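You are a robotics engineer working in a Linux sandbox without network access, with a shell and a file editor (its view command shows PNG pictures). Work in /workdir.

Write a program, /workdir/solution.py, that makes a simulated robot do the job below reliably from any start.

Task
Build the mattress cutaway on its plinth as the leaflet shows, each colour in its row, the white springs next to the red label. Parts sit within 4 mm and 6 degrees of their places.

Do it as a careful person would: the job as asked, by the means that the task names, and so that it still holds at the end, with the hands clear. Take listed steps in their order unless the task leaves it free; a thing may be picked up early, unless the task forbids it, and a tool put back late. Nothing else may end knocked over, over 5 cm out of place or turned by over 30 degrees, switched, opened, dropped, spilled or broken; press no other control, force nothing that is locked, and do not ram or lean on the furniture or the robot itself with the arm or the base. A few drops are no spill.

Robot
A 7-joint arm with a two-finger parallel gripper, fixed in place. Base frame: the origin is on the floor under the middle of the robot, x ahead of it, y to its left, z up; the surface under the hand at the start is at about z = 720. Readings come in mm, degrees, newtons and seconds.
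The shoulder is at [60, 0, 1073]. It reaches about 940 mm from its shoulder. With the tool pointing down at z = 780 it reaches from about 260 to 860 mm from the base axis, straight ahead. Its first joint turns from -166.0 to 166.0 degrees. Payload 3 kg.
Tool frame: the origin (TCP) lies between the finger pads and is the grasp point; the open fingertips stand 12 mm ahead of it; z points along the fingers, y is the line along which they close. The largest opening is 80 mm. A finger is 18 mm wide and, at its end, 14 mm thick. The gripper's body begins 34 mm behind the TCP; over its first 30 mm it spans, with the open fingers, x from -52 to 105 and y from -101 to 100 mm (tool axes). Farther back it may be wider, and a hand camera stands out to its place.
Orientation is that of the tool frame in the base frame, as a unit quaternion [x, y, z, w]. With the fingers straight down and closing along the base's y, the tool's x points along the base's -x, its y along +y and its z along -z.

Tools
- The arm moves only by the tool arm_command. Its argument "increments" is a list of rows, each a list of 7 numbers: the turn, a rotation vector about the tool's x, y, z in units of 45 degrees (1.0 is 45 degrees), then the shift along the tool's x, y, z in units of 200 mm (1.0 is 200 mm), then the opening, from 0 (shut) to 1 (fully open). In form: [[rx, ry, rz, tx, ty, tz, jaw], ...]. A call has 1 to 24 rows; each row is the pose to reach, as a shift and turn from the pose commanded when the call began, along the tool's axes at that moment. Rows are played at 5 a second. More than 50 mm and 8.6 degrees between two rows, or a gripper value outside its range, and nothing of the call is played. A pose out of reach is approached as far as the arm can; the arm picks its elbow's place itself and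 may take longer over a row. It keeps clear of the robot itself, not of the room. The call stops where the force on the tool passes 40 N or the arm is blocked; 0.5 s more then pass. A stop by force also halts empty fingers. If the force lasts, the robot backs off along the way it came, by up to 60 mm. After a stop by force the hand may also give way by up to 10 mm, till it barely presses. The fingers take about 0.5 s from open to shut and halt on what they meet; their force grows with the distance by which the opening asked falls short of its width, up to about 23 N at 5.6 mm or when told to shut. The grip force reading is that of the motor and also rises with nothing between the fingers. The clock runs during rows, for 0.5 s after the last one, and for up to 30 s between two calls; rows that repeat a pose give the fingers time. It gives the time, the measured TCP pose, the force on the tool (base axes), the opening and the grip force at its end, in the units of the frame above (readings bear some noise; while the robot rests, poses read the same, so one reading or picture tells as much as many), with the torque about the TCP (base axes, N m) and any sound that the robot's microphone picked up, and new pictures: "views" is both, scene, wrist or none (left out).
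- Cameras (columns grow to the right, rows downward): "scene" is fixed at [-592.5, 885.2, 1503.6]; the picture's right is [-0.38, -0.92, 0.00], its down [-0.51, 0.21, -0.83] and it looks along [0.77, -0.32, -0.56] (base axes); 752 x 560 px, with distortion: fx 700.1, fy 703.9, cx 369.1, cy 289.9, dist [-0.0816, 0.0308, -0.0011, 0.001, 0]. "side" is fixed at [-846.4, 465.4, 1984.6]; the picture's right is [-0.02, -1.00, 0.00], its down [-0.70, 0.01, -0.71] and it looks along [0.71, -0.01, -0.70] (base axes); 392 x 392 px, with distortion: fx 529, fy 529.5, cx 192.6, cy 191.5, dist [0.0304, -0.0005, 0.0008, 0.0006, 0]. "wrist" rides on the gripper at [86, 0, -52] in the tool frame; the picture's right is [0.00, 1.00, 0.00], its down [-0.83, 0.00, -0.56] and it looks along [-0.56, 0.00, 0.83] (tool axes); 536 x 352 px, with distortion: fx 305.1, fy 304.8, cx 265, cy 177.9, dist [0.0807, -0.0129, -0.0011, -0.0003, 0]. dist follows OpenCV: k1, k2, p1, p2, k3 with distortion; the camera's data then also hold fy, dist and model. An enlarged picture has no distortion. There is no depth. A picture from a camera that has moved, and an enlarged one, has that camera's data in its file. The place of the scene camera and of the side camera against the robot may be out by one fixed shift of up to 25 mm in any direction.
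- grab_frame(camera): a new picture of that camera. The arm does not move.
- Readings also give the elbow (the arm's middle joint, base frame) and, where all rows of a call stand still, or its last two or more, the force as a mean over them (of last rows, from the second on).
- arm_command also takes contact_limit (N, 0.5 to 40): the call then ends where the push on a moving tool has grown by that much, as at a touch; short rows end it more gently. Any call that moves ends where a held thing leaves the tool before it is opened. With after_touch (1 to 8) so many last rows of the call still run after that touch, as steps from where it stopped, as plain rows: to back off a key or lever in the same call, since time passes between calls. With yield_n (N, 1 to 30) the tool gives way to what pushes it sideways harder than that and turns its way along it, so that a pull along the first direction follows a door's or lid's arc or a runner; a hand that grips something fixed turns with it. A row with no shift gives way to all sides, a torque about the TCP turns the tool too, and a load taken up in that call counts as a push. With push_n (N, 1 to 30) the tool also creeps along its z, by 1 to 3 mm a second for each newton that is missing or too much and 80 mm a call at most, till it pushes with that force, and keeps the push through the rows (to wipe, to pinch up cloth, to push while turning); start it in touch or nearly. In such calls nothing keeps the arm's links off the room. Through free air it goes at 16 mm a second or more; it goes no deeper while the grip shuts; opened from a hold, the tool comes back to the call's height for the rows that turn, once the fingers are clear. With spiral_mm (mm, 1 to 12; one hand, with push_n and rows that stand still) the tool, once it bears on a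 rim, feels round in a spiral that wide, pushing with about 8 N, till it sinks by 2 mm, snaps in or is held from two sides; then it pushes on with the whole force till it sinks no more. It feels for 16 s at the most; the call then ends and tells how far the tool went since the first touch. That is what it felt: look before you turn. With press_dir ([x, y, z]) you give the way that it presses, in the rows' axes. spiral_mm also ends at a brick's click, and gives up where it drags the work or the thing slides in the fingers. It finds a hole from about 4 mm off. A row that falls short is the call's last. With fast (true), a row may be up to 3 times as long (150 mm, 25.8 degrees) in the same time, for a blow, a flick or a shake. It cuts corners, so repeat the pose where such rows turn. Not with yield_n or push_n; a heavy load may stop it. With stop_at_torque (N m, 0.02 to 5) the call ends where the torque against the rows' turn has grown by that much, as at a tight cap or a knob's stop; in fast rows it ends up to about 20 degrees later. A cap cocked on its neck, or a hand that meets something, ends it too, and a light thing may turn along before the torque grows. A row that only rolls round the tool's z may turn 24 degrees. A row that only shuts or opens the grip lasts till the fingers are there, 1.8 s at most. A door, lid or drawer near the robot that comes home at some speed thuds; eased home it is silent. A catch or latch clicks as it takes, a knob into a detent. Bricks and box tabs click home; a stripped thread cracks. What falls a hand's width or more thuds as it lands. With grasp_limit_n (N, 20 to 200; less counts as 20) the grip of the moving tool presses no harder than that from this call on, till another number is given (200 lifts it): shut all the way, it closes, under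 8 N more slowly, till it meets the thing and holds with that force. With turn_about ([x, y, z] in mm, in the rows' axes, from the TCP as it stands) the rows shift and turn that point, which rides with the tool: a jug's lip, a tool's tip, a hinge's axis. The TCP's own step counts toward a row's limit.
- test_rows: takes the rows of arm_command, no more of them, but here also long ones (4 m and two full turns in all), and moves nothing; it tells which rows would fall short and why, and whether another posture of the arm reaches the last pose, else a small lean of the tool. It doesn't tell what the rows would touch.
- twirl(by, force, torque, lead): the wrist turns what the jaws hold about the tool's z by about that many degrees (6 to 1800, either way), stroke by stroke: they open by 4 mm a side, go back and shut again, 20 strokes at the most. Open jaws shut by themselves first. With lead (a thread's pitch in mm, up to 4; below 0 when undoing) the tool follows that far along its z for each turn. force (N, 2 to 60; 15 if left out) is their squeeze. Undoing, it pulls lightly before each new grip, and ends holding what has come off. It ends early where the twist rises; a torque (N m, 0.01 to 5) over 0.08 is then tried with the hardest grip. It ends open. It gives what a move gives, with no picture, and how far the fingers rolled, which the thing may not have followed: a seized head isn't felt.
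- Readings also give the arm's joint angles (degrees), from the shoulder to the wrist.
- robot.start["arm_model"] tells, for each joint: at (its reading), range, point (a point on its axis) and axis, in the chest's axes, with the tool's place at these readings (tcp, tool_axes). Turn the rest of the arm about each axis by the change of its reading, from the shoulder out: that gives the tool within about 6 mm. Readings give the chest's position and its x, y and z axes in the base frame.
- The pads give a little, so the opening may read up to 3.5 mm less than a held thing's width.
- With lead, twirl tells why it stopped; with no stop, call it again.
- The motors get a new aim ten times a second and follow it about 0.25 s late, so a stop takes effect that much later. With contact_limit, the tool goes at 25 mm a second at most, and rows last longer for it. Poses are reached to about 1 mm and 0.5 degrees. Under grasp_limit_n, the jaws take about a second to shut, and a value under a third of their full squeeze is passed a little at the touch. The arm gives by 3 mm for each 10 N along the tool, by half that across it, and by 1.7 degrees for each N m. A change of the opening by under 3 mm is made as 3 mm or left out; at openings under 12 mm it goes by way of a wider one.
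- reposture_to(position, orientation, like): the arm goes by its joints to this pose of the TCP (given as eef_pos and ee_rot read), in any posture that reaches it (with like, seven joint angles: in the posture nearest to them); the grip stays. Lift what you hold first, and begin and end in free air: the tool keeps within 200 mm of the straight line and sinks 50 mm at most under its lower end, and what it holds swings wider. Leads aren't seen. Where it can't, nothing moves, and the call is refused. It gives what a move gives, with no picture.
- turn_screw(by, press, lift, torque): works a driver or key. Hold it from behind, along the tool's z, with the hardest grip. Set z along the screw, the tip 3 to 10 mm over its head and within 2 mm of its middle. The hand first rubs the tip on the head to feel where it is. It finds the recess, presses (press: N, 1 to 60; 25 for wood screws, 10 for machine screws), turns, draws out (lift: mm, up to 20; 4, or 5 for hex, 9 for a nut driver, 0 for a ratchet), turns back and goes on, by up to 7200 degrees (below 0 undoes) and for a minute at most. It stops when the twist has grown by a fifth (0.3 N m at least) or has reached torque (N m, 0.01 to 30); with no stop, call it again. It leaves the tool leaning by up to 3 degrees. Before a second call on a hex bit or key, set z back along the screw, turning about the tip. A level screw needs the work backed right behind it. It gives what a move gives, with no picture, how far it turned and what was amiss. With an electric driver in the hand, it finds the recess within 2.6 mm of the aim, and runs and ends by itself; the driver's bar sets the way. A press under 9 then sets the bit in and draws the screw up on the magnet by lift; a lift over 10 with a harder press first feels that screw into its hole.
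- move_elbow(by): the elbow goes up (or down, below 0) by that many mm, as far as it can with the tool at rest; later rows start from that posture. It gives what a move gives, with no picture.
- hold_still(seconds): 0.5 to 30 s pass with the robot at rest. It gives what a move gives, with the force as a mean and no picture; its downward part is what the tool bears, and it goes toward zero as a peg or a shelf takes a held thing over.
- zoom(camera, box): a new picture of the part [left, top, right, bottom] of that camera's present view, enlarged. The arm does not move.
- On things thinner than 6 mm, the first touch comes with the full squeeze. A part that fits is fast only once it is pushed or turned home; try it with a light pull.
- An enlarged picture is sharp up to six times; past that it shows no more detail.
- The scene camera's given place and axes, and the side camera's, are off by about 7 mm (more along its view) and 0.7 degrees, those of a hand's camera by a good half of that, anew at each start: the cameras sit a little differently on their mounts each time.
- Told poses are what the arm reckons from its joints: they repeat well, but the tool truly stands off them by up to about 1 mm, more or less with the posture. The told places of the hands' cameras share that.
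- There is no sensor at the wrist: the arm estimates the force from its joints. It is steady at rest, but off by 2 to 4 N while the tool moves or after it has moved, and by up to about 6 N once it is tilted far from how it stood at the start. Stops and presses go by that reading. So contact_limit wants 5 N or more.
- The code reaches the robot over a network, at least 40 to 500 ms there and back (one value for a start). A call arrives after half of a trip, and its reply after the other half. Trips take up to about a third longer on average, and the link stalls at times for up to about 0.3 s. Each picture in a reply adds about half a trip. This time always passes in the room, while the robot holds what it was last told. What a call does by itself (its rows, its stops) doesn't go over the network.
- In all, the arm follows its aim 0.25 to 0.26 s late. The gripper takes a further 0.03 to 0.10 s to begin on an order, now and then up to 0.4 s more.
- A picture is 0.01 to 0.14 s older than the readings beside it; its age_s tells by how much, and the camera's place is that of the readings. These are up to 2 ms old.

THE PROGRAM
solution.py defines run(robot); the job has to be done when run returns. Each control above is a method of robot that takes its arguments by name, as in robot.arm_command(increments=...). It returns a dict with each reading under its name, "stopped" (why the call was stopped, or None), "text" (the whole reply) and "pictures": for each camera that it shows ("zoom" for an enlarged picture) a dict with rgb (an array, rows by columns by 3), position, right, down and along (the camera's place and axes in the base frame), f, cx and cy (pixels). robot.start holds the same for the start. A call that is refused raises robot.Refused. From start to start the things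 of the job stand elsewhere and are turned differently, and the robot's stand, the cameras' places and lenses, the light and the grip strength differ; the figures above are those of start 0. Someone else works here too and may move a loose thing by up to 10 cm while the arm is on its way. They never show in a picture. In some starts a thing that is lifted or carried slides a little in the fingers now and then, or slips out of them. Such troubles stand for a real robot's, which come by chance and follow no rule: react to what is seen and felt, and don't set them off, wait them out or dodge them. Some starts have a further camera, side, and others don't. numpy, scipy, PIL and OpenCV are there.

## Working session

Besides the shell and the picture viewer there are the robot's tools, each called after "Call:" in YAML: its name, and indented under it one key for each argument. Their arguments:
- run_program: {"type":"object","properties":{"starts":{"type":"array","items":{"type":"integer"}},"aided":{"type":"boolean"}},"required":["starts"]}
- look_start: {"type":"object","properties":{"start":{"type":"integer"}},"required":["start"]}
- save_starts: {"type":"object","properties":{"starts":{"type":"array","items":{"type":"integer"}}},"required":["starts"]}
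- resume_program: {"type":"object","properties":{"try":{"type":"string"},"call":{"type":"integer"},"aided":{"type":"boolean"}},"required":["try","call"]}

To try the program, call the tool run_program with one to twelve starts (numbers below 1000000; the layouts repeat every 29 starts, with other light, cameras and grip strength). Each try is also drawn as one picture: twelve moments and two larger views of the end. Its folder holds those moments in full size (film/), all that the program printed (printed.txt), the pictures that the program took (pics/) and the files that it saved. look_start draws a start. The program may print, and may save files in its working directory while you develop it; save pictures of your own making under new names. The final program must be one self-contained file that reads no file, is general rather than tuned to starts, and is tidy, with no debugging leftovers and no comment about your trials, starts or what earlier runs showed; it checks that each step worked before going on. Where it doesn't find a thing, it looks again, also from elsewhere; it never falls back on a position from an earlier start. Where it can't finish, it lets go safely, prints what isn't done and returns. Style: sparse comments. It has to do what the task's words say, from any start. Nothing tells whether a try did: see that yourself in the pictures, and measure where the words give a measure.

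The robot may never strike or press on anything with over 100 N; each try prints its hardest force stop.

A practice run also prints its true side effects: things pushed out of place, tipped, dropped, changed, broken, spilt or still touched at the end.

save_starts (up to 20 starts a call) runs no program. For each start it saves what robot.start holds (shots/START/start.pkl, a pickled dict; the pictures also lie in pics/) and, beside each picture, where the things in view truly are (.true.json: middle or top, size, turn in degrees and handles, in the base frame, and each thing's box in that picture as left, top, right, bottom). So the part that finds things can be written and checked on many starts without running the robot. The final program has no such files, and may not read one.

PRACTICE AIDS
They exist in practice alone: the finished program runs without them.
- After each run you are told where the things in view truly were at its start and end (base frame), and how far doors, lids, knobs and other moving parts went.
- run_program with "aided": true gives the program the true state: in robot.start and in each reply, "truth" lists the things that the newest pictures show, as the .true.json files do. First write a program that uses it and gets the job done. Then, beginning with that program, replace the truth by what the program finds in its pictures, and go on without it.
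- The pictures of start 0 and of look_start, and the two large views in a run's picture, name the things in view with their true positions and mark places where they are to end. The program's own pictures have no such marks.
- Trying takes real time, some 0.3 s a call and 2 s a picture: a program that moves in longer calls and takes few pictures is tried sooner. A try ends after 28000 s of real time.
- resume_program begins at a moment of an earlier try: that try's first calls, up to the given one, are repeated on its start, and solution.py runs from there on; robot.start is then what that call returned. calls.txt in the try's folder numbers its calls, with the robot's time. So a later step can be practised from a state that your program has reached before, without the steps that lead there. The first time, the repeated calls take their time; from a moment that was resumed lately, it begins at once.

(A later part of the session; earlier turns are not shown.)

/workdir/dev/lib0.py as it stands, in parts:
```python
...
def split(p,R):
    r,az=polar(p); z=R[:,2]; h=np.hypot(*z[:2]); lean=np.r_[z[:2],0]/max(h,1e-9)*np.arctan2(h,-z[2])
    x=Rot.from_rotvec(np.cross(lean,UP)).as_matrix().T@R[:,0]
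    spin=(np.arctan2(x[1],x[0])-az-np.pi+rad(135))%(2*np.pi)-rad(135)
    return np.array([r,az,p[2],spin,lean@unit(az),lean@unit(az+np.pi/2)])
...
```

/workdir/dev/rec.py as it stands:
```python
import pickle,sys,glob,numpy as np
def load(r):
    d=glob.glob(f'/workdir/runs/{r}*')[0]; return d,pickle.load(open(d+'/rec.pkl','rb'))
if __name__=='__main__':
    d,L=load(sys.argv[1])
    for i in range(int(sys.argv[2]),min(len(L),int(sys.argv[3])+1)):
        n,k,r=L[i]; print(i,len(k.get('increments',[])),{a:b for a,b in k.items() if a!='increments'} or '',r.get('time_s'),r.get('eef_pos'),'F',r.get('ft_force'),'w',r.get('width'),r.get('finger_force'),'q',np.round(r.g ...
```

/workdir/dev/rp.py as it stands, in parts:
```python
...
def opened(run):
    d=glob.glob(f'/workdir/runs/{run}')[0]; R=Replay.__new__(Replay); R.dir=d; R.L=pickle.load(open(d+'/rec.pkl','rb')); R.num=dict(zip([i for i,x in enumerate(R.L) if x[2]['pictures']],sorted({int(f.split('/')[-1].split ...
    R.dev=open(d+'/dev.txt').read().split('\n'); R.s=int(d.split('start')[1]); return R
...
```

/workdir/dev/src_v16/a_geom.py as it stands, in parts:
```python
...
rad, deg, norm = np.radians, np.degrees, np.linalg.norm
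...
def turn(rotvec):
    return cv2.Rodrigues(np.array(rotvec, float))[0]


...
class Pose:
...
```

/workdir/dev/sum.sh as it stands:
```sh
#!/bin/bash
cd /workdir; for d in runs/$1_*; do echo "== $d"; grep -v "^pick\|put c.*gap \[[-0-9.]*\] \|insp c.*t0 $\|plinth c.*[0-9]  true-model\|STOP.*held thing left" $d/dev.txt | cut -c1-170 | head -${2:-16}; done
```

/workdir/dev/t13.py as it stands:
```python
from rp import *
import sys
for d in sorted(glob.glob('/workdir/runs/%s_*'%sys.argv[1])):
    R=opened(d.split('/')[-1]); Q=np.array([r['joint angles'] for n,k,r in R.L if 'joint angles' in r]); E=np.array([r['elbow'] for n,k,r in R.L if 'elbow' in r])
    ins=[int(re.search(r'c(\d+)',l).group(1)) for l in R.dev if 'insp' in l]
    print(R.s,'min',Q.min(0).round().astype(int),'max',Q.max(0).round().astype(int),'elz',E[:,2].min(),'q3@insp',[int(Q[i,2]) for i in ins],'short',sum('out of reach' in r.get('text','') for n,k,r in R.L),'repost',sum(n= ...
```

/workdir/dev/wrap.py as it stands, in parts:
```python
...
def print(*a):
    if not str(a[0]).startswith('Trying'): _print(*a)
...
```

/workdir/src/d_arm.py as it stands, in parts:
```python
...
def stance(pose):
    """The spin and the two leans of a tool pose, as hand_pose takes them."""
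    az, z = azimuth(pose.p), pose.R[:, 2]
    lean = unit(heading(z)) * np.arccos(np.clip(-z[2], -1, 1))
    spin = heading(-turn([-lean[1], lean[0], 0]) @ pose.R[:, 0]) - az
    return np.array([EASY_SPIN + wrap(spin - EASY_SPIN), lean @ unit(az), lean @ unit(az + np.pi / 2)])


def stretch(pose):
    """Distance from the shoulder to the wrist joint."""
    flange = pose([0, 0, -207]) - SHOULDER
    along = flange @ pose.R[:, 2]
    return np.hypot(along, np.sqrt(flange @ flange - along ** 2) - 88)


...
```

```bash
cd /workdir/dev && ./sum.sh 019 22; python3 t13.py 019 | cut -c1-260
```

```text
== runs/019_start145
survey c30 parts 15 mount [ 2.2  2.1  1.5 -0.2  0.2  0.1  0.5] plinth [ 0.5 -0.1  8. ] y-0.1 t0 bench [488.8 302.1] agree 0.52 gain [8.7 8.9 9.3]
    insp c296 14 seen - TRUE [3.7 0.5 0. ] y-0.0 t0 UNPLACED [14]
== runs/019_start146
survey c31 parts 15 mount [ 2.  -2.5  7.4 -0.   0.1  0.8  0.7] plinth [-1.3  1.2  8. ] y-0.5 t0 bench [490.7 305.5] agree 0.63 gain [8.8 9.1 9.3]
    plinth c270 fit-old [0.6 1. ] y-0.04 share 0.99 n 341 MOVED true-model [-1.4  2.4  8. ] y-0.4 t0
== runs/019_start147
survey c33 parts 15 mount [ 0.1 -5.8 -1.  -0.2  0.1  0.5  0.9] plinth [-0.1 -0.1  8. ] y0.2 t0 bench [487.3 301.3] agree 0.55 gain [ 9.5  9.9 10.5]
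  TROUBLE c74 the rail part does not go down [18.0, 17.3, 17.3, 16.7, 16.6]
  TROUBLE c82 the rail part does not go down [15.6]
  TROUBLE c88 the rail part does not go down [15.1]
  TROUBLE c94 the rail part does not go down [14.2]
  TROUBLE c100 the rail part does not go down [14.3]
  TROUBLE c107 the rail part does not go down [14.3]
  TROUBLE c114 the rail part does not go down [13.2]
  TROUBLE c120 the rail part does not go down [12.7]
  TROUBLE c128 the rail part does not go down [12.1]
  TROUBLE c137 the rail part does not go down [12.4]
    plinth c304 fit-old [0.4 1.2] y-0.01 share 0.98 n 391 MOVED true-model [-0.6  1.1  8. ] y0.2 t0
  TROUBLE c353 stopped in row 5: the held thing left the tool; the commanded pose is now the measured one 
  FOLLOW c363 new pink [581.  73. 731.]
  SEARCH c363 lacks [] new [('pink', array([581.,  73., 731.]), 0, '[0.6 0.5 0. ] y-0.2 t0')]
== runs/019_start148
survey c31 parts 15 mount [-1.2 -4.3 -4.4 -0.5  0.1  0.4  0.5] plinth [ 0.2 -2.   8. ] y0.3 t0 bench [484.9 297.9] agree 0.78 gain [8.8 8.9 9.3]
  put c55 rail  inhand [-1.  0.  2.] t0 gap [8.4, 9.9, 1.4] tip [0. 0.]
  TROUBLE c140 the fingers did not close on the blue part 
  FOLLOW c147 blue [320. 491. 762.] -> gone
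  FOLLOW c147 new blue [305. 431. 762.]
  SEARCH c147 lacks [] new [('blue', array([305., 431., 762.]), 0, '[ 1. -1.  0.] y0.0 t0')]
  SOUND call 228 ['heard: thud']
  TROUBLE c228 stopped in row 14: the held thing left the tool; the commanded pose is now the measured one 
  FOLLOW c240 new white [442. 463. 762.]
  SEARCH c240 lacks [] new [('white', array([442., 463., 762.]), 0, '[ 1.4 -0.5  0. ] y0.0 t0')]
  TROUBLE c265 the arm fell short 
  TROUBLE c267 the arm fell short 
  TROUBLE c268 the arm fell short 
Traceback (most recent call last):
  File "solution.py", line 1325, in build
    self.step()
    ~~~~~~~~~^^
  File "solution.py", line 1298, in step
    self.deliver(self.todo()[0])
    ~~~~~~~~~~~~^^^^^^^^^^^^^^^^
  File "solution.py", line 1286, in deliver
    self.put(target)
== runs/019_start151
survey c33 parts 15 mount [-2.1  0.4  0.4 -0.3  0.3  0.2  0.6] plinth [0.4 0.5 8. ] y-0.4 t0 bench [491.8 298.1] agree 0.58 gain [ 9.3  9.8 10.3]
  SOUND call 70 ['heard: thud']
  TROUBLE c70 stopped in row 7: the held thing left the tool; the commanded pose is now the measured one 
  FOLLOW c81 new green [154. 708. 762.]
  SEARCH c81 lacks [] new [('green', array([154., 708., 762.]), 0, '[-1.  -0.2  0. ] y0.0 t0')]
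  put c213 blue  inhand [0. 0. 4.] t0 gap [4.3, 4.5, 4.2, 4.3, 4.6, 4.3] tip [-0. -4.]
  FOLLOW c226 white [277. 552. 762.] -> gone
  FOLLOW c226 new white [226. 564. 762.]
  TROUBLE c226 the white part is no longer where it was 
  TROUBLE c306 stopped in row 4: the held thing left the tool; the commanded pose is now the measured one 
== runs/019_start154
survey c33 parts 15 mount [ 3.   2.4 -2.5  0.3  0.1  0.2  0.4] plinth [ 0.6 -0.3  8. ] y0.4 t0 bench [486. 300.] agree 0.69 gain [8.5 8.7 9.2]
    plinth c280 fit-old [0.3 1.1] y0.04 share 1.00 n 410 MOVED true-model [0.9 0.8 8. ] y0.4 t0
== runs/019_start156
survey c31 parts 15 mount [-2.  -2.8  1.5 -0.1 -0.4  0.2  0.4] plinth [-0.7  0.1  8. ] y0.5 t0 bench [482.4 302.1] agree 0.65 gain [7.4 7.8 8.2]
  put c101 green  inhand [-2.  0.  4.] t0 gap [20.3, 3.7, 3.8, 3.7, 3.8, 3.8] tip [0. 0.]
  TROUBLE c137 the green part does not go down [54.4]
  TROUBLE c145 the green part does not go down [56.4]
  put c262 white  inhand [-0. -1.  5.] t0 gap [4.9, 4.7, 4.7, 4.8, 4.8, 4.9] tip [ 6. -6.]
  TROUBLE c283 the white part does not go down [65.2]
  TROUBLE c309 stopped in row 6: the held thing left the tool; the commanded pose is now the measured one 
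  FOLLOW c319 new white [188. 496. 762.]
  SEARCH c319 lacks [] new [('white', array([188., 496., 762.]), 0, '[-0.1 -0.   0. ] y0.0 t0')]
  STOP call 353 stopped in row 9: the force on the tool passed its limit at 40 N (the readings are from after the stop); the commanded pose is now the measured one
  put c367 white  inhand [-0. -0. -0.] t0 gap [5.9, 5.8, 5.7, 5.9, 5.8, 6.1] tip [-4.  0.]
== runs/019_start169
survey c31 parts 15 mount [ 4.4 -4.3  0.5 -0.5  0.2  0.   0.7] plinth [-0.9 -0.1  8. ] y-0.2 t0 bench [490.9 302.1] agree 0.80 gain [ 9.4  9.8 10.1]
  put c74 rail  inhand [-0.  0.  1.] t0 gap [9.5, 16.0, 17.7, 9.7, 9.5, 9.5] tip [0. 0.]
  put c128 rail  inhand [-0.  0.  3.] t0 gap [10.3, 12.4, 3.3, 9.5, 10.5, 3.0] tip [0. 0.]
    plinth c139 fit-old [-0.5  0.1] y0.28 share 0.83 n 629 MOVED true-model [ 0.2 -0.4  8. ] y-0.5 t0
  SOUND call 161 ['heard: thud']
  TROUBLE c161 stopped in row 6: the held thing left the tool; the commanded pose is now the measured one 
  FOLLOW c172 new green [216. 703. 762.]
  SEARCH c172 lacks [] new [('green', array([216., 703., 762.]), 0, '[-0.9  0.2  0. ] y0.0 t0')]
  put c263 blue  inhand [ 2. -1.  7.] t0 gap [6.5, 6.5, 6.3, 6.3, 6.4, 6.4] tip [-0. -8.]
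== runs/019_start170
survey c30 parts 15 mount [-2.3  3.5 -0.4  0.5 -0.2  0.1  0.3] plinth [0.6 0.5 8. ] y-0.1 t0 bench [482.4 300. ] agree 0.55 gain [7.9 8.4 9.2]
    plinth c198 fit-old [-0.3  1.2] y0.02 share 1.00 n 433 MOVED true-model [1.5 1.5 8. ] y-0.1 t0
  TROUBLE c226 the fingers met something on the way down 
  FOLLOW c234 cream [697. 190. 731.] -> gone
  FOLLOW c234 new cream [764. 149. 731.]
  SEARCH c234 lacks [] new [('cream', array([764., 149., 731.]), 0, '[-0.3 -1.   0. ] y0.2 t0')]
== runs/019_start171
survey c28 parts 15 mount [ 0.2  0.5 12.  -0.3  0.5  0.2  0.4] plinth [ 0.  -0.6  8. ] y0.3 t0 bench [493.  306.3] agree 0.83 gain [9.3 9.3 8.9]
  FOLLOW c184 white [520. 607. 762.] -> gone
  FOLLOW c184 new white [572. 524. 762.]
  TROUBLE c184 the white part is no longer where it was 
== runs/019_start172
survey c33 parts 15 mount [-3.1 -4.8  2.4 -0.7  0.1 -0.4  0.6] plinth [-0.8  1.3  8. ] y0.1 t0 bench [488.8 302.1] agree 0.65 gain [7.4 8.5 9.4]
  put c135 green  inhand [-1. -0.  4.] t1 gap [4.6, 4.5, 4.6, 4.6, 4.6, 4.7] tip [0. 0.]
== runs/019_start173
survey c32 parts 15 mount [-0.6 -2.1 -5.4 -0.2 -0.2  0.3  0.6] plinth [ 0.5 -0.1  8. ] y-0.4 t0 bench [483.1 297.1] agree 0.67 gain [8.5 9.  9.4]
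145 min [ -92  -23  -60   56 -138  -12 -125] max [103  80 142 159  43 102  47] elz 1085.2 q3@insp [21, 27, 51, 19, 29, 47, 28, 3, 15, 61, 5, 36, 28, 127, -39, 8] short 0 repost 7
146 min [ -20  -31  -20   49 -138   10 -121] max [ 88  76  62 148  37 101  70] elz 1068.9 q3@insp [-3, -5, 16, 23, 41, 5, 14, 32, 40, 22, 29, 60, 20, 31, 58] short 0 repost 3
147 min [-120  -40  -33   62  -72   13 -138] max [ 90  70 141 166  49  88  76] elz 1113.9 q3@insp [-6, -2, -3, 26, 72, 25, 54, 27, 43, 13, 43, 9, 34, 133, 33, 139] short 0 repost 6
148 min [ -22  -26  -45   61 -165  -33 -114] max [ 72  64  61 175  35  94 119] elz 1137.9 q3@insp [-4, 0, -1, 2, 7, 28, 51, 9, 10, 32, 1] short 5 repost 2
151 min [-103  -34  -24   56 -120   13 -122] max [ 92  70 142 163  53  93  73] elz 1112.0 q3@insp [12, 44, 1, 22, 46, 5, 23, 1, 41, 9, 24, 142, 16, 46, 8] short 0 repost 6
154 min [-130  -53  -37   58  -70   -8 -125] max [ 61  71 141 165  61 100  53] elz 1111.1 q3@insp [-5, 0, 5, 14, 46, 28, 27, 45, 35, -2, 12, 138, 23, 57, 14] short 0 repost 5
156 min [ -23  -32  -40   60 -139  -11 -131] max [119  73  62 150  40 104  95] elz 1099.1 q3@insp [-12, 36, 13, 24, 8, 15, 19, 30, 49, 18, 39, 30, 60, 27, 36, 22, 31] short 0 repost 6
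169 min [ -59  -15  -18   48 -119    7 -127] max [ 85  78 117 148  32 106  50] elz 1059.8 q3@insp [-2, -11, -6, -2, 5, 6, 19, 24, 30, 63, -9, -7, -9, 0, 5] short 0 repost 1
170 min [ -29  -32  -10   47 -139    9 -144] max [ 74  77  60 157  48  99  58] elz 1060.9 q3@insp [39, 19, 23, 40, 16, 21, 39, 14, 12, 34, 55, 24, 40, 21, 35] short 0 repost 5
171 min [ -88  -43  -13   49 -138  -16 -136] max [ 77  75 120 147  52  99  48] elz 1077.0 q3@insp [5, 38, 22, 33, 45, 16, 12, 57, 15, 16, 32, 45, 39, 77, 6] short 0 repost 6
172 min [-104  -23  -25   61 -138    1 -117] max [ 88  68 142 160  43  99  81] elz 1118.1 q3@insp [8, 37, 17, 26, 128, 13, 27, 34, 62, 24, 35, 35, 27, 128, 21] short 0 repost 6
173 min [ -99  -36   -8   56 -138   -3 -113] max [ 90  68 141 160  50  94  61] elz 1120.0 q3@insp [18, 29, 55, 14, 26, 111, 19, 24, 46, 3, 26, 55, 35, 124, 10] short 0 repost 6
```

```bash
cd /workdir/dev && grep -v "plinth c" ../runs/019_start156/dev.txt | cut -c1-150 | sed -n 2,60p; python3 rec.py 019_start156 128 150 | cut -c1-200; python3 rec.py 019_start156 345 358 | cut -c1-200
```

```text
pick c35 t91 rail err [0.7 0.5 0. ] y0.4 t0 w 10.9 44.0 st [33.  0. -0.] str 527 el 1271
  put c41 rail  inhand [-1. -0.  1.] t0 gap [0.9] tip [0. 0.]
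    insp c45 0 seen [ 0.7 -0.3] TRUE [ 0.5 -0.2  0. ] y-1.0 t0 
pick c50 t131 rail err [1.2 0.3 0. ] y-0.2 t0 w 10.9 44.0 st [45. 21. 21.] str 685 el 1125
  put c55 rail  inhand [-0. -0.  2.] t0 gap [2.0] tip [0. 0.]
    insp c59 1 seen [-0.2  0.5] TRUE [ 0.9 -1.3  0. ] y-1.0 t0 
pick c68 t174 green err [-1.   0.5  0. ] y0.0 t0 w 45.2 44.2 st [43. -0. -0.] str 567 el 1254
  put c101 green  inhand [-2.  0.  4.] t0 gap [20.3, 3.7, 3.8, 3.7, 3.8, 3.8] tip [0. 0.]
    insp c111 2 seen [-0.6  1.6] TRUE [-0.7  1.7  0. ] y0.0 t0 
pick c118 t269 green err [-0.1  1.   0. ] y0.0 t0 w 45.0 44.0 st [42. -0.  0.] str 453 el 1306
  put c122 green  inhand [-1.  0. -0.] t0 gap [0.1] tip [0. 0.]
    insp c126 3 seen [0.4 0.6] TRUE [ 1. -0.  0.] y0.0 t0 
pick c132 t306 green err [-0.9  0.6  0. ] y0.0 t0 w 44.5 44.2 st [40.  0. -0.] str 651 el 1165
  TROUBLE c137 the green part does not go down [54.4]
  TROUBLE c145 the green part does not go down [56.4]
  put c152 green aside inhand [0. 1. 0.] t1 gap [0.7] tip [0. 0.]
    insp c162 3 seen [0.2 0.9] TRUE [ 1. -0.  0.] y0.0 t0 
pick c168 t393 green err [-0.7  1.   0. ] y0.0 t0 w 45.0 44.2 st [35.  0.  0.] str 648 el 1191
  put c172 green  inhand [-0. -0.  0.] t0 gap [0.0] tip [0. 0.]
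    insp c176 4 seen [-0.2 -1.2] TRUE [-0.3 -0.9  0. ] y0.0 t0 
pick c181 t426 blue err [0.5 1.1 0. ] y0.0 t0 w 45.1 43.8 st [47. -0. -0.] str 384 el 1338
  put c188 blue  inhand [-1.  0.  0.] t0 gap [-0.6] tip [ 8. -8.]
    insp c192 5 seen [-0.7 -0.3] TRUE [-1.2 -0.9  0. ] y0.0 t0 
pick c197 t465 blue err [-0.6  0.8  0. ] y0.0 t0 w 44.7 43.9 st [48.  0.  0.] str 491 el 1283
  put c201 blue  inhand [-1.  0. -1.] t0 gap [-0.4] tip [-8. -8.]
    insp c205 6 seen [-0.2 -0.4] TRUE [ 0.4 -1.2  0. ] y0.0 t0 
pick c211 t501 blue err [-0.8  0.6  0. ] y0.0 t0 w 44.9 44.4 st [23.  9.  4.] str 684 el 1108
  put c216 blue  inhand [-1.  0. -0.] t0 gap [-0.2] tip [-0. -4.]
    insp c220 7 seen [ 1.  -0.3] TRUE [ 0.7 -0.7  0. ] y0.0 t0 
pick c229 t544 white err [-0.4  1.3  0. ] y0.0 t0 w 45.0 43.8 st [45.  0. -0.] str 498 el 1288
  put c262 white  inhand [-0. -1.  5.] t0 gap [4.9, 4.7, 4.7, 4.8, 4.8, 4.9] tip [ 6. -6.]
    insp c272 8 seen [-0.   0.9] TRUE [-1.  0.  0.] y0.0 t0 
pick c278 t636 white err [-0.5  1.7  0. ] y0.0 t0 w 44.1 42.0 st [41. -0. -0.] str 554 el 1249
  TROUBLE c283 the white part does not go down [65.2]
  put c290 white aside inhand [-1. -0. -0.] t1 gap [0.1] tip [0. 0.]
    insp c300 8 seen [0.  0.9] TRUE [-1.  0.  0.] y0.0 t0 
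pick c308 t706 white err [-0.   1.2  0. ] y0.0 t0 w 44.7 43.8 st [44.  0.  0.] str 426 el 1325
  STOP call 309 stopped in row 6: the held thing left the tool; the commanded pose is now the measured one
  TROUBLE c309 stopped in row 6: the held thing left the tool; the commanded pose is now the measured one 
  FOLLOW c319 new white [188. 496. 762.]
  SEARCH c319 lacks [] new [('white', array([188., 496., 762.]), 0, '[-0.1 -0.   0. ] y0.0 t0')]
pick c324 t742 white err [-0.   0.8  0. ] y0.0 t0 w 44.8 43.4 st [45. -0.  0.] str 429 el 1315
  put c328 white  inhand [-1.  0.  0.] t0 gap [-0.2] tip [-6. -6.]
    insp c332 9 seen [-0.6  1.3] TRUE [-0.7 -0.2  0. ] y0.0 t0 
pick c337 t773 white err [-0.5  0.3  0. ] y0.0 t0 w 45.0 44.1 st [42. -0.  0.] str 572 el 1226
  STOP call 353 stopped in row 9: the force on the tool passed its limit at 40 N (the readings are from after the stop); the commanded pose is now the
  put c367 white  inhand [-0. -0. -0.] t0 gap [5.9, 5.8, 5.7, 5.9, 5.8, 6.1] tip [-4.  0.]
    insp c377 10 seen [ 0.2 -0.7] TRUE [ 0.2 -1.9  0. ] y0.0 t0 
pick c387 t868 teal err [ 0.6 -0.9  0. ] y-0.3 t0 w 40.6 3.2 st [114.   0.   0.] str 379 el 1313
  put c393 teal  inhand [0. 0. 1.] t0 gap [0.5] tip [0. 0.]
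    insp c403 11 seen [ 0.5 -0.5] TRUE [ 1.2 -1.   0. ] y0.0 t0 
pick c409 t921 cream err [ 0.6 -0.9  0. ] y-0.3 t0 w 40.4 3.3 st [127.   0.   0.] str 575 el 1212
  put c414 cream  inhand [1. 0. 1.] t0 gap [-0.2] tip [  0. -16.]
    insp c424 12 seen [1.1 0.6] TRUE [ 1.4 -0.   0. ] y0.0 t0 
pick c434 t980 pink err [ 0.5 -0.5  0. ] y-0.1 t0 w 40.5 2.1 st [118.   0.   0.] str 463 el 1284
  put c439 pink  inhand [-0. -0.  0.] t0 gap [-1.2] tip [ -0. -18.]
    insp c450 13 seen [0.2 0.7] TRUE [-0.5 -1.2  0. ] y-1.0 t0 
pick c457 t1040 panel err [0.2 0.5 0. ] y-0.2 t0 w 6.0 43.8 st [-5. 30. -3.] str 681 el 1099
  put c461 panel  inhand [-0. -0.  0.] t0 gap [0.0] tip [ 0. -0.]
128 1  298.0 [221.2, 711.4, 866.3] F [-0.1, -2.1, 0.7] w 80.0 0.1 q [60, 53, 34, 78, -63, 71, -60] 
129 1 {'views': 'wrist'} 298.9 [221.1, 711.4, 866.4] F [0.1, -2.2, 0.8] w 80.0 0.1 q [60, 53, 34, 78, -63, 71, -60] 
130 15  303.2 [268.2, 707.1, 827.5] F [-2.5, -0.7, -0.6] w 64.0 0.1 q [47, 59, 38, 76, -38, 58, -22] 
131 7 {'contact_limit': 6.0} 305.3 [268.1, 706.6, 796.5] F [0.5, 0.0, 2.0] w 64.0 0.0 q [48, 61, 36, 75, -39, 56, -22] 
132 1  306.4 [267.8, 707.4, 796.9] F [0.2, -0.1, 2.1] w 44.5 44.2 q [48, 62, 36, 75, -39, 56, -22] 
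133 21  311.6 [477.6, 380.3, 913.1] F [-0.2, 2.1, -0.9] w 44.5 43.7 q [4, 20, 39, 123, -19, 43, -12] 
134 1 {'views': 'wrist'} 312.5 [477.6, 380.2, 913.0] F [-1.1, 2.4, -0.3] w 44.5 43.7 q [4, 20, 39, 123, -18, 43, -12] 
135 16 {'contact_limit': 6.0} 315.4 [477.1, 380.4, 872.9] F [-0.5, 0.1, 0.9] w 44.5 44.3 q [6, 24, 36, 124, -23, 38, -9] stopped in row 10: the force on the tool changed by as much as was ask
136 4  316.9 [477.0, 380.5, 887.0] F [0.7, 1.3, -1.3] w 44.5 43.5 q [5, 23, 37, 124, -21, 40, -10] 
137 1  317.8 [476.9, 380.5, 886.7] F [0.8, 1.3, -1.0] w 44.5 44.3 q [5, 23, 37, 124, -21, 40, -10] 
138 6  319.7 [477.9, 380.4, 926.9] F [-0.8, -0.6, -0.5] w 44.5 44.2 q [3, 18, 40, 123, -16, 44, -13] 
139 12  322.8 [400.0, 309.6, 1073.0] F [-0.8, 0.1, -0.7] w 44.5 43.7 q [2, -19, 38, 135, 14, 62, -35] 
140 0 {'position': [399.84796025514237, 310.0054256144869, 1073.0], 'like': [np.float64(42.370713280023516), -10, 0, 140, 0, 50, np.float64(-24.158338282704307)], 'orientation': [-0.5485052294307982, 
141 17  330.2 [256.5, 700.3, 890.9] F [-1.4, -3.0, 0.7] w 44.5 43.9 q [64, 44, 14, 81, -12, 56, -40] 
142 1 {'views': 'wrist'} 331.1 [256.7, 700.2, 891.1] F [-1.5, -3.2, 0.6] w 44.5 43.7 q [64, 44, 14, 81, -12, 56, -40] 
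143 18 {'contact_limit': 6.0} 333.9 [257.1, 700.4, 852.9] F [1.6, 0.5, 1.2] w 44.5 43.9 q [64, 48, 14, 81, -13, 53, -39] stopped in row 10: the force on the tool changed by as much as was ask
144 4  335.4 [256.9, 700.3, 867.4] F [-1.3, 1.3, -3.3] w 44.5 43.8 q [64, 46, 14, 81, -13, 54, -39] 
145 1  336.2 [256.9, 700.3, 867.1] F [-1.1, 1.1, -3.3] w 44.5 43.8 q [64, 46, 14, 81, -13, 54, -39] 
146 6  338.1 [256.7, 700.4, 907.4] F [-0.3, 0.1, 0.0] w 44.5 43.9 q [63, 43, 15, 81, -12, 58, -40] 
147 6  341.4 [375.6, 660.8, 892.6] F [-2.1, -1.2, 1.5] w 44.5 44.0 q [57, 44, 10, 80, -9, 57, -31] 
148 1 {'views': 'wrist'} 342.2 [375.3, 660.8, 892.2] F [-1.3, -1.0, 1.9] w 44.5 44.4 q [57, 44, 10, 80, -9, 57, -31] 
149 18 {'contact_limit': 6.0} 346.6 [375.8, 660.3, 804.7] F [-0.8, -2.4, 1.0] w 44.5 44.0 q [57, 53, 10, 79, -10, 50, -30] 
150 2  347.7 [374.2, 661.3, 804.7] F [0.5, -2.6, 0.4] w 44.5 43.8 q [57, 53, 10, 79, -10, 50, -30] 
345 1 {'contact_limit': 6.0} 789.9 [402.0, 458.7, 837.2] F [-1.1, -1.8, 2.2] w 43.5 37.8 q [13, 34, 41, 118, -32, 44, -12] 
346 11 {'contact_limit': 6.0} 792.5 [401.8, 459.1, 826.1] F [-1.4, -2.6, 3.5] w 43.5 37.9 q [14, 36, 40, 118, -33, 43, -12] stopped in row 9: the force on the tool changed by as much as was aske
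347 4  793.9 [402.5, 459.2, 840.3] F [-1.7, -1.2, 0.0] w 43.5 37.7 q [13, 34, 41, 118, -31, 44, -13] 
348 2  795.0 [403.5, 460.6, 840.1] F [-1.9, -2.6, -0.5] w 43.5 37.7 q [13, 34, 41, 117, -31, 44, -13] 
349 2  796.1 [404.7, 460.7, 839.9] F [-1.9, -2.9, -1.6] w 43.5 37.7 q [13, 34, 41, 117, -31, 44, -13] 
350 1 {'contact_limit': 6.0} 797.0 [404.3, 460.8, 836.6] F [-2.0, -2.8, 0.5] w 43.5 37.9 q [14, 35, 40, 117, -32, 44, -13] 
351 2  798.1 [404.2, 460.9, 836.6] F [-2.2, -3.0, 0.5] w 43.5 38.1 q [14, 35, 40, 117, -32, 44, -13] 
352 2  799.1 [404.9, 462.2, 836.7] F [-2.2, -3.2, 0.3] w 43.5 37.9 q [14, 35, 40, 117, -32, 44, -13] 
353 11 {'contact_limit': 6.0} 801.6 [404.2, 462.6, 826.0] F [0.2, -2.6, 0.8] w 43.5 38.0 q [14, 36, 39, 117, -33, 43, -12] stopped in row 9: the force on the tool passed its limit at 40 N (the 
354 4  803.1 [404.6, 463.1, 840.1] F [0.4, -1.6, 0.8] w 43.5 38.0 q [14, 34, 40, 117, -31, 44, -13] 
355 2  804.2 [404.2, 460.0, 839.9] F [2.3, -1.1, 2.2] w 43.5 38.3 q [13, 34, 40, 117, -31, 44, -13] 
356 2  805.2 [404.5, 459.2, 840.9] F [1.8, -0.4, 2.4] w 43.5 37.9 q [13, 34, 41, 118, -31, 44, -13] 
357 1 {'contact_limit': 6.0} 806.1 [404.8, 459.0, 836.1] F [1.7, -0.9, 3.7] w 43.5 37.8 q [13, 35, 40, 117, -32, 44, -13] 
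358 11 {'contact_limit': 6.0} 808.7 [404.5, 459.7, 826.2] F [0.7, -2.1, 2.4] w 43.5 37.7 q [14, 36, 39, 117, -32, 43, -12] stopped in row 10: the force on the tool changed by as much as was ask
```

```bash
cd /workdir/dev && python3 - <<'EOF'
from rp import *
R=opened('019_start156')
for i in (135,143,281): print(R.L[i][2]['text'][:900]); print()
EOF
python3 rec.py 019_start156 276 292 | cut -c1-200; python3 rec.py 019_start156 335 346 | cut -c1-200;  python3 rec.py 019_start156 66 82 | cut -c1-200
```

```text
time_s: 315.4
eef_pos: [477.1, 380.4, 872.9]
ee_rot: [-0.55, 0.835, 0.001, 0.0]
ft_force: [-0.5, 0.1, 0.9]
moment: [0.03, -0.22, 0.04]
width: 44.5
finger_force: 44.3
joint angles: [6.2, 24.5, 36.0, 123.5, -22.8, 38.4, -8.9]
elbow: [245.0, 68.8, 1332.8]
joints allow a turn about the tool's z of: [140.0, -220.0]
chest position: [0.1, 0.1, 1073.1]
chest axes: [[1.0, 0.0, 0.0], [0.0, 1.0, 0.0], [0.0, 0.0, 1.0]]
stopped in row 10: the force on the tool changed by as much as was asked; the commanded pose now lies on the row's line, as far along as the tool got

time_s: 333.9
eef_pos: [257.1, 700.4, 852.9]
ee_rot: [0.866, -0.499, 0.0, 0.001]
ft_force: [1.6, 0.5, 1.2]
moment: [0.02, -0.01, 0.01]
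width: 44.5
finger_force: 43.9
joint angles: [63.7, 47.5, 13.8, 81.0, -12.8, 53.1, -39.1]
elbow: [169.0, 265.8, 1227.0]
joints allow a turn about the tool's z of: [180.0, -190.0]
chest position: [0.1, 0.1, 1073.1]
chest axes: [[1.0, 0.0, 0.0], [0.0, 1.0, 0.0], [0.0, 0.0, 1.0]]
stopped in row 10: the force on the tool changed by as much as was asked; the commanded pose now lies on the row's line, as far along as the tool got

time_s: 644.6
eef_pos: [361.9, 427.4, 889.7]
ee_rot: [-0.685, 0.725, -0.052, -0.045]
ft_force: [0.6, -0.1, 1.2]
moment: [0.01, 0.14, -0.03]
width: 44.1
finger_force: 42.1
joint angles: [23.3, 17.3, 32.7, 127.3, -19.6, 46.2, -16.9]
elbow: [189.0, 104.1, 1354.1]
joints allow a turn about the tool's z of: [140.0, -220.0]
chest position: [0.1, 0.1, 1073.1]
chest axes: [[1.0, 0.0, 0.0], [0.0, 1.0, 0.0], [0.0, 0.0, 1.0]]
stopped in row 8: the force on the tool changed by as much as was asked; the commanded pose now lies on the row's line, as far along as the tool got

276 8  633.6 [184.0, 626.2, 827.6] F [-1.9, 1.5, 0.7] w 64.5 0.1 q [46, 42, 35, 105, -34, 44, -20] 
277 7 {'contact_limit': 6.0} 635.8 [183.8, 626.0, 800.0] F [-0.5, -2.4, 2.4] w 64.5 0.0 q [48, 45, 33, 104, -36, 42, -19] stopped in row 7: the force on the tool changed by as much as was aske
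278 1  636.9 [183.7, 626.1, 800.0] F [-0.3, -2.3, 2.8] w 44.1 42.0 q [48, 45, 33, 104, -36, 42, -19] 
279 17  641.4 [362.0, 427.4, 919.6] F [-1.0, -0.8, -0.6] w 44.1 41.8 q [22, 14, 34, 127, -16, 50, -19] 
280 1 {'views': 'wrist'} 642.2 [361.9, 427.7, 919.5] F [-0.8, -0.8, -0.5] w 44.1 41.9 q [22, 14, 34, 127, -16, 50, -19] 
281 16 {'contact_limit': 6.0} 644.6 [361.9, 427.4, 889.7] F [0.6, -0.1, 1.2] w 44.1 42.1 q [23, 17, 33, 127, -20, 46, -17] stopped in row 8: the force on the tool changed by as much as was aske
282 4  646.0 [362.0, 427.8, 904.0] F [0.0, -1.2, -0.8] w 44.1 42.8 q [23, 16, 33, 127, -18, 48, -18] 
283 1  646.9 [362.1, 427.7, 903.8] F [0.0, -1.3, -0.9] w 44.1 42.3 q [23, 16, 33, 127, -18, 48, -18] 
284 6  648.8 [361.5, 427.9, 943.9] F [-1.2, -2.3, -1.8] w 44.1 42.3 q [22, 11, 35, 126, -14, 52, -21] 
285 8  652.3 [187.3, 492.8, 895.9] F [-0.1, -2.6, 1.4] w 44.1 42.5 q [30, 14, 44, 135, -17, 36, -33] 
286 1 {'views': 'wrist'} 653.2 [187.3, 492.8, 895.8] F [0.1, -2.4, 1.5] w 44.1 42.6 q [30, 14, 44, 135, -17, 36, -32] 
287 18 {'contact_limit': 6.0} 657.5 [187.5, 493.3, 809.1] F [0.0, -2.3, 2.4] w 44.1 42.2 q [39, 27, 33, 133, -32, 27, -21] 
288 2  658.6 [187.4, 493.2, 809.3] F [-0.1, -2.2, 2.0] w 44.1 42.3 q [39, 27, 33, 133, -32, 27, -22] 
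289 2  659.7 [186.8, 491.7, 808.8] F [-0.1, -0.2, 1.6] w 44.1 41.8 q [39, 26, 33, 134, -32, 27, -21] 
290 6 {'contact_limit': 6.0} 661.6 [186.3, 492.3, 800.1] F [1.5, -2.3, 3.7] w 44.1 41.9 q [40, 28, 32, 133, -34, 26, -20] 
291 1  662.7 [186.3, 492.3, 798.9] F [0.1, -2.5, 2.8] w 53.1 0.0 q [40, 28, 31, 133, -34, 26, -20] 
292 7  664.8 [186.2, 492.3, 839.7] F [-0.3, -1.6, -0.3] w 53.1 0.1 q [36, 22, 37, 135, -27, 30, -25] 
335 10  770.7 [307.4, 607.4, 826.7] F [1.0, -0.9, 5.1] w 64.8 0.0 q [31, 47, 41, 100, -40, 48, -18] 
336 7 {'contact_limit': 6.0} 772.8 [307.1, 607.7, 796.9] F [-0.4, 0.3, 1.1] w 64.8 0.2 q [33, 50, 39, 99, -42, 46, -18] 
337 1  773.9 [307.1, 607.7, 797.0] F [-0.6, 0.1, 1.5] w 45.0 44.1 q [33, 50, 39, 99, -42, 46, -18] 
338 14  777.8 [403.6, 460.2, 914.9] F [-1.5, -0.3, 0.7] w 45.0 44.4 q [7, 26, 48, 117, -24, 51, -17] 
339 1 {'views': 'wrist'} 778.7 [403.4, 460.6, 914.7] F [-1.4, -0.2, 0.5] w 45.0 43.6 q [8, 26, 48, 117, -24, 51, -17] 
340 16 {'contact_limit': 6.0} 782.7 [403.3, 460.4, 836.5] F [-1.5, -2.5, 4.9] w 43.5 37.8 q [13, 35, 41, 117, -32, 44, -12] 
341 11 {'contact_limit': 6.0} 785.4 [402.8, 460.0, 826.2] F [-0.6, -2.8, 3.7] w 43.5 37.7 q [14, 36, 40, 117, -33, 43, -12] stopped in row 10: the force on the tool changed by as much as was ask
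342 4  786.9 [402.5, 460.0, 839.9] F [-0.3, -2.5, 0.0] w 43.5 37.8 q [13, 34, 41, 118, -31, 44, -13] 
343 2  788.0 [403.0, 458.8, 839.5] F [-1.6, -1.6, 1.0] w 43.5 37.4 q [13, 34, 41, 118, -31, 44, -13] 
344 2  789.0 [401.8, 458.8, 839.7] F [-0.3, -1.4, 1.1] w 43.5 37.8 q [13, 34, 41, 118, -31, 44, -13] 
345 1 {'contact_limit': 6.0} 789.9 [402.0, 458.7, 837.2] F [-1.1, -1.8, 2.2] w 43.5 37.8 q [13, 34, 41, 118, -32, 44, -12] 
346 11 {'contact_limit': 6.0} 792.5 [401.8, 459.1, 826.1] F [-1.4, -2.6, 3.5] w 43.5 37.9 q [14, 36, 40, 118, -33, 43, -12] stopped in row 9: the force on the tool changed by as much as was aske
66 2  171.5 [82.3, 650.4, 827.0] F [-1.2, -1.1, -0.6] w 64.5 0.1 q [70, 39, 20, 103, -19, 42, -31] 
67 7 {'contact_limit': 6.0} 173.6 [82.4, 650.2, 796.7] F [-1.3, -0.5, 2.8] w 64.5 0.0 q [71, 42, 19, 102, -20, 39, -30] 
68 1  174.7 [82.4, 650.2, 796.8] F [-1.6, -0.4, 2.4] w 45.2 44.2 q [71, 42, 19, 102, -20, 39, -30] 
69 24  180.5 [512.0, 421.4, 913.7] F [-2.1, -0.7, 0.4] w 43.9 41.3 q [39, 23, 4, 112, -2, 46, -22] 
70 1  181.4 [514.3, 419.7, 913.2] F [-1.4, 1.2, -1.6] w 43.9 41.4 q [39, 23, 4, 112, -2, 46, -22] 
71 1 {'views': 'wrist'} 182.3 [514.2, 419.9, 913.4] F [-1.6, 1.2, -1.6] w 43.9 41.2 q [39, 23, 4, 112, -2, 46, -22] 
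72 16 {'contact_limit': 6.0} 186.5 [514.5, 420.3, 839.0] F [-1.4, -2.1, -0.5] w 43.9 41.8 q [41, 31, 2, 112, -2, 37, -23] stopped in row 16: the force on the tool changed by as much as was ask
73 4  188.0 [514.9, 420.4, 853.1] F [0.7, -2.4, 0.2] w 43.9 42.0 q [41, 29, 2, 112, -2, 39, -23] 
74 2  189.1 [514.2, 418.9, 853.0] F [0.6, -0.5, 0.8] w 43.9 41.7 q [41, 29, 2, 112, -2, 39, -23] 
75 2  190.2 [513.0, 418.7, 853.1] F [1.4, -1.7, 0.4] w 43.9 41.9 q [41, 29, 2, 112, -2, 39, -23] 
76 4 {'contact_limit': 6.0} 191.7 [512.8, 418.7, 835.5] F [-2.4, -0.2, 1.7] w 43.9 41.6 q [41, 31, 2, 112, -2, 37, -22] 
77 11 {'contact_limit': 6.0} 194.5 [513.6, 418.7, 822.4] F [-1.7, -3.0, 3.3] w 43.9 41.3 q [41, 33, 2, 112, -2, 36, -22] stopped in row 11: the force on the tool changed by as much as was ask
78 4  196.0 [512.5, 418.9, 836.8] F [-0.9, -1.0, 0.9] w 43.9 41.9 q [41, 31, 2, 112, -2, 37, -22] 
79 2  197.1 [514.7, 420.9, 836.7] F [-2.0, -3.2, 0.3] w 43.9 41.5 q [41, 31, 2, 112, -2, 37, -22] 
80 2  198.1 [515.7, 421.3, 836.6] F [-3.8, -4.2, 1.0] w 43.9 41.6 q [41, 31, 2, 111, -2, 37, -22] 
81 1 {'contact_limit': 6.0} 199.0 [515.6, 421.1, 833.8] F [-2.3, -2.8, 0.6] w 43.9 41.5 q [41, 32, 2, 111, -2, 37, -22] 
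82 2  200.1 [516.4, 422.4, 833.9] F [-3.0, -4.0, 0.7] w 43.9 42.0 q [41, 32, 2, 111, -2, 37, -22] 
```

```bash
cd /workdir/dev && python3 rec.py 019_start148 258 274 | cut -c1-200; python3 - <<'EOF'
from rp import *
R=opened('019_start148')
for i in range(262,270):
    n,k,r=R.L[i]; P=Pose(r['eef_pos'],Rotation.from_quat(r['ee_rot']).as_matrix()); print(i,P.p,deg(stance(P)),round(stretch(P)),[l for l in r['text'].split('\n') if 'reach' in l])
n,k,r=R.L[264]; P=Pose(r['eef_pos'],Rotation.from_quat(r['ee_rot']).as_matrix())
for row in R.L[265][1]['increments']:
    row=np.array(row); Q=P*Pose(row[3:6]*200,turn(row[:3]*rad(45))); print(Q.p,deg(stance(Q)),round(stretch(Q)))
EOF
grep -v "plinth c" ../runs/019_start148/dev.txt | grep "pick" | tail -2
```

```text
258 19  629.2 [406.7, 222.8, 985.9] F [-0.3, 0.5, 0.6] w 79.7 0.0 q [25, -17, 1, 152, 32, 47, 6] 
259 1 {'views': 'wrist'} 630.1 [406.7, 222.8, 985.8] F [-0.3, 0.5, 0.6] w 79.7 0.2 q [25, -17, 1, 152, 32, 47, 6] 
260 19  636.5 [334.2, 23.4, 899.3] F [0.2, 0.6, 0.2] w 79.7 0.1 q [12, -15, 5, 163, -24, 58, -27] 
261 1 {'views': 'wrist'} 637.3 [334.4, 23.5, 899.4] F [0.4, 0.8, 0.2] w 79.7 0.1 q [12, -15, 5, 163, -24, 58, -27] 
262 13  641.1 [310.3, -18.1, 764.5] F [2.8, 2.0, 0.2] w 63.7 0.1 q [13, 15, -28, 175, -41, -10, -64] 
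263 5 {'contact_limit': 6.0} 642.8 [310.1, -18.1, 740.9] F [0.6, 1.2, -1.1] w 63.7 0.0 q [17, 24, -30, 172, -43, -18, -60] 
264 1  644.1 [309.9, -18.1, 741.3] F [0.2, 1.2, -0.3] w 40.8 2.9 q [17, 24, -30, 172, -43, -18, -60] 
265 24  648.3 [382.6, 60.7, 884.2] F [-0.7, 0.9, -0.4] w 40.7 2.4 q [49, 13, -43, 138, -164, -33, 93] 
266 6  649.5 [382.0, 60.6, 887.1] F [0.5, 0.2, 0.1] w 40.8 2.9 q [50, 12, -44, 138, -165, -33, 94] 
267 14  650.4 [381.0, 60.5, 889.5] F [1.1, 2.7, -0.3] w 40.8 2.6 q [51, 11, -45, 139, -165, -32, 94] 
268 22  656.1 [405.5, -141.3, 841.2] F [0.3, 1.6, -1.1] w 40.8 2.9 q [9, 25, -39, 130, -150, -32, 119] 
269 24 {'contact_limit': 6.0} 661.4 [405.6, -141.1, 741.8] F [1.1, -0.5, 0.3] w 40.8 3.0 q [0, 38, -31, 131, -127, -24, 95] stopped in row 23: the force on the tool changed by as much as was ask
270 1  662.4 [405.4, -141.1, 741.7] F [1.0, -0.3, 0.4] w 79.7 0.1 q [-1, 38, -31, 131, -127, -24, 95] 
271 11  664.3 [405.2, -141.3, 845.1] F [-1.3, 0.2, -1.2] w 79.7 0.0 q [10, 25, -40, 130, -150, -33, 119] 
272 0 {'camera': 'scene'} None None F None w None None q [] 
273 0 {'camera': 'wrist'} None None F None w None None q [] 
274 0 {'camera': 'side'} None None F None w None None q [] 
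262 [310.3 -18.1 764.5] [93.97 -0.06 -0.25] 192 []
263 [310.1 -18.1 740.9] [93.98 -0.24 -0.1 ] 206 []
264 [309.9 -18.1 741.3] [93.98 -0.24 -0.1 ] 205 []
265 [382.6  60.7 884.2] [69.53  0.92 -0.  ] 238 ['out of reach, approached as far as the arm can: row 14 (row 14: joint 5, 6 at its end (1 is at the shoulder); short by 9.0 mm and 2.0 degrees)']
266 [382.   60.6 887.1] [69.36  1.35 -0.29] 236 ['out of reach, approached as far as the arm can: row 2 (row 2: joint 5, 6 at its end (1 is at the shoulder); short by 8.0 mm and 0.0 degrees)']
267 [381.   60.5 889.5] [69.42  1.69  0.03] 234 ['out of reach, approached as far as the arm can: row 1 (row 1: joint 5, 6 at its end (1 is at the shoulder); short by 5.0 mm and 0.0 degrees)']
268 [ 405.5 -141.3  841.2] [30.85  0.67 -0.05] 284 ['out of reach, approached as far as the arm can: row 15 (row 15: joint 6, 7 at its end (1 is at the shoulder); short by 12.0 mm and 4.0 degrees)']
269 [ 405.6 -141.1  741.8] [30.81  0.67 -0.05] 309 []
[309.95 -18.08 753.8 ] [93.98 -0.24 -0.1 ] 198
[310.01 -18.06 766.3 ] [93.97 -0.24 -0.1 ] 191
[313.79 -18.34 774.18] [93.97 -0.24 -0.1 ] 191
[324.14 -19.1  795.72] [93.97 -0.24 -0.1 ] 191
[338.28 -20.13 825.13] [93.97 -0.24 -0.1 ] 196
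[352.42 -21.16 854.55] [93.98 -0.24 -0.1 ] 206
[362.77 -21.91 876.08] [93.98 -0.24 -0.1 ] 217
[366.55 -22.19 883.96] [93.98 -0.24 -0.1 ] 221
[367.02 -19.4  883.96] [93.15 -0.24 -0.1 ] 221
[368.4  -11.11 883.94] [90.7  -0.24 -0.09] 222
[370.65   2.42 883.91] [86.69 -0.24 -0.08] 224
[373.71  20.78 883.87] [81.25 -0.25 -0.06] 228
[377.48  43.42 883.83] [74.54 -0.25 -0.05] 234
[381.84  69.64 883.77] [66.78 -0.25 -0.03] 243
[386.67  98.66 883.71] [58.19 -0.26 -0.01] 255
[391.82 129.58 883.64] [49.03 -0.26  0.01] 270
[397.13 161.47 883.58] [39.59 -0.25  0.03] 287
[402.44 193.36 883.51] [30.15 -0.25  0.05] 307
[407.59 224.29 883.44] [20.99 -0.25  0.06] 327
[412.42 253.3  883.38] [12.4  -0.24  0.08] 347
[416.78 279.53 883.33] [ 4.64 -0.24  0.09] 367
[420.55 302.16 883.28] [-2.07 -0.24  0.09] 384
[423.61 320.53 883.24] [-7.51 -0.24  0.1 ] 398
[425.86 334.06 883.21] [-11.51  -0.23   0.1 ] 409
pick c245 t594 white err [ 0.8 -0.6  0. ] y0.0 t0 w 45.8 24.7 st [40. -8. -6.] str 544 el 1279
pick c264 t644 teal err [-0.2 -0.5  0. ] y-0.2 t0 w 40.8 2.9 st [94. -0. -0.] str 205 el 1333
```

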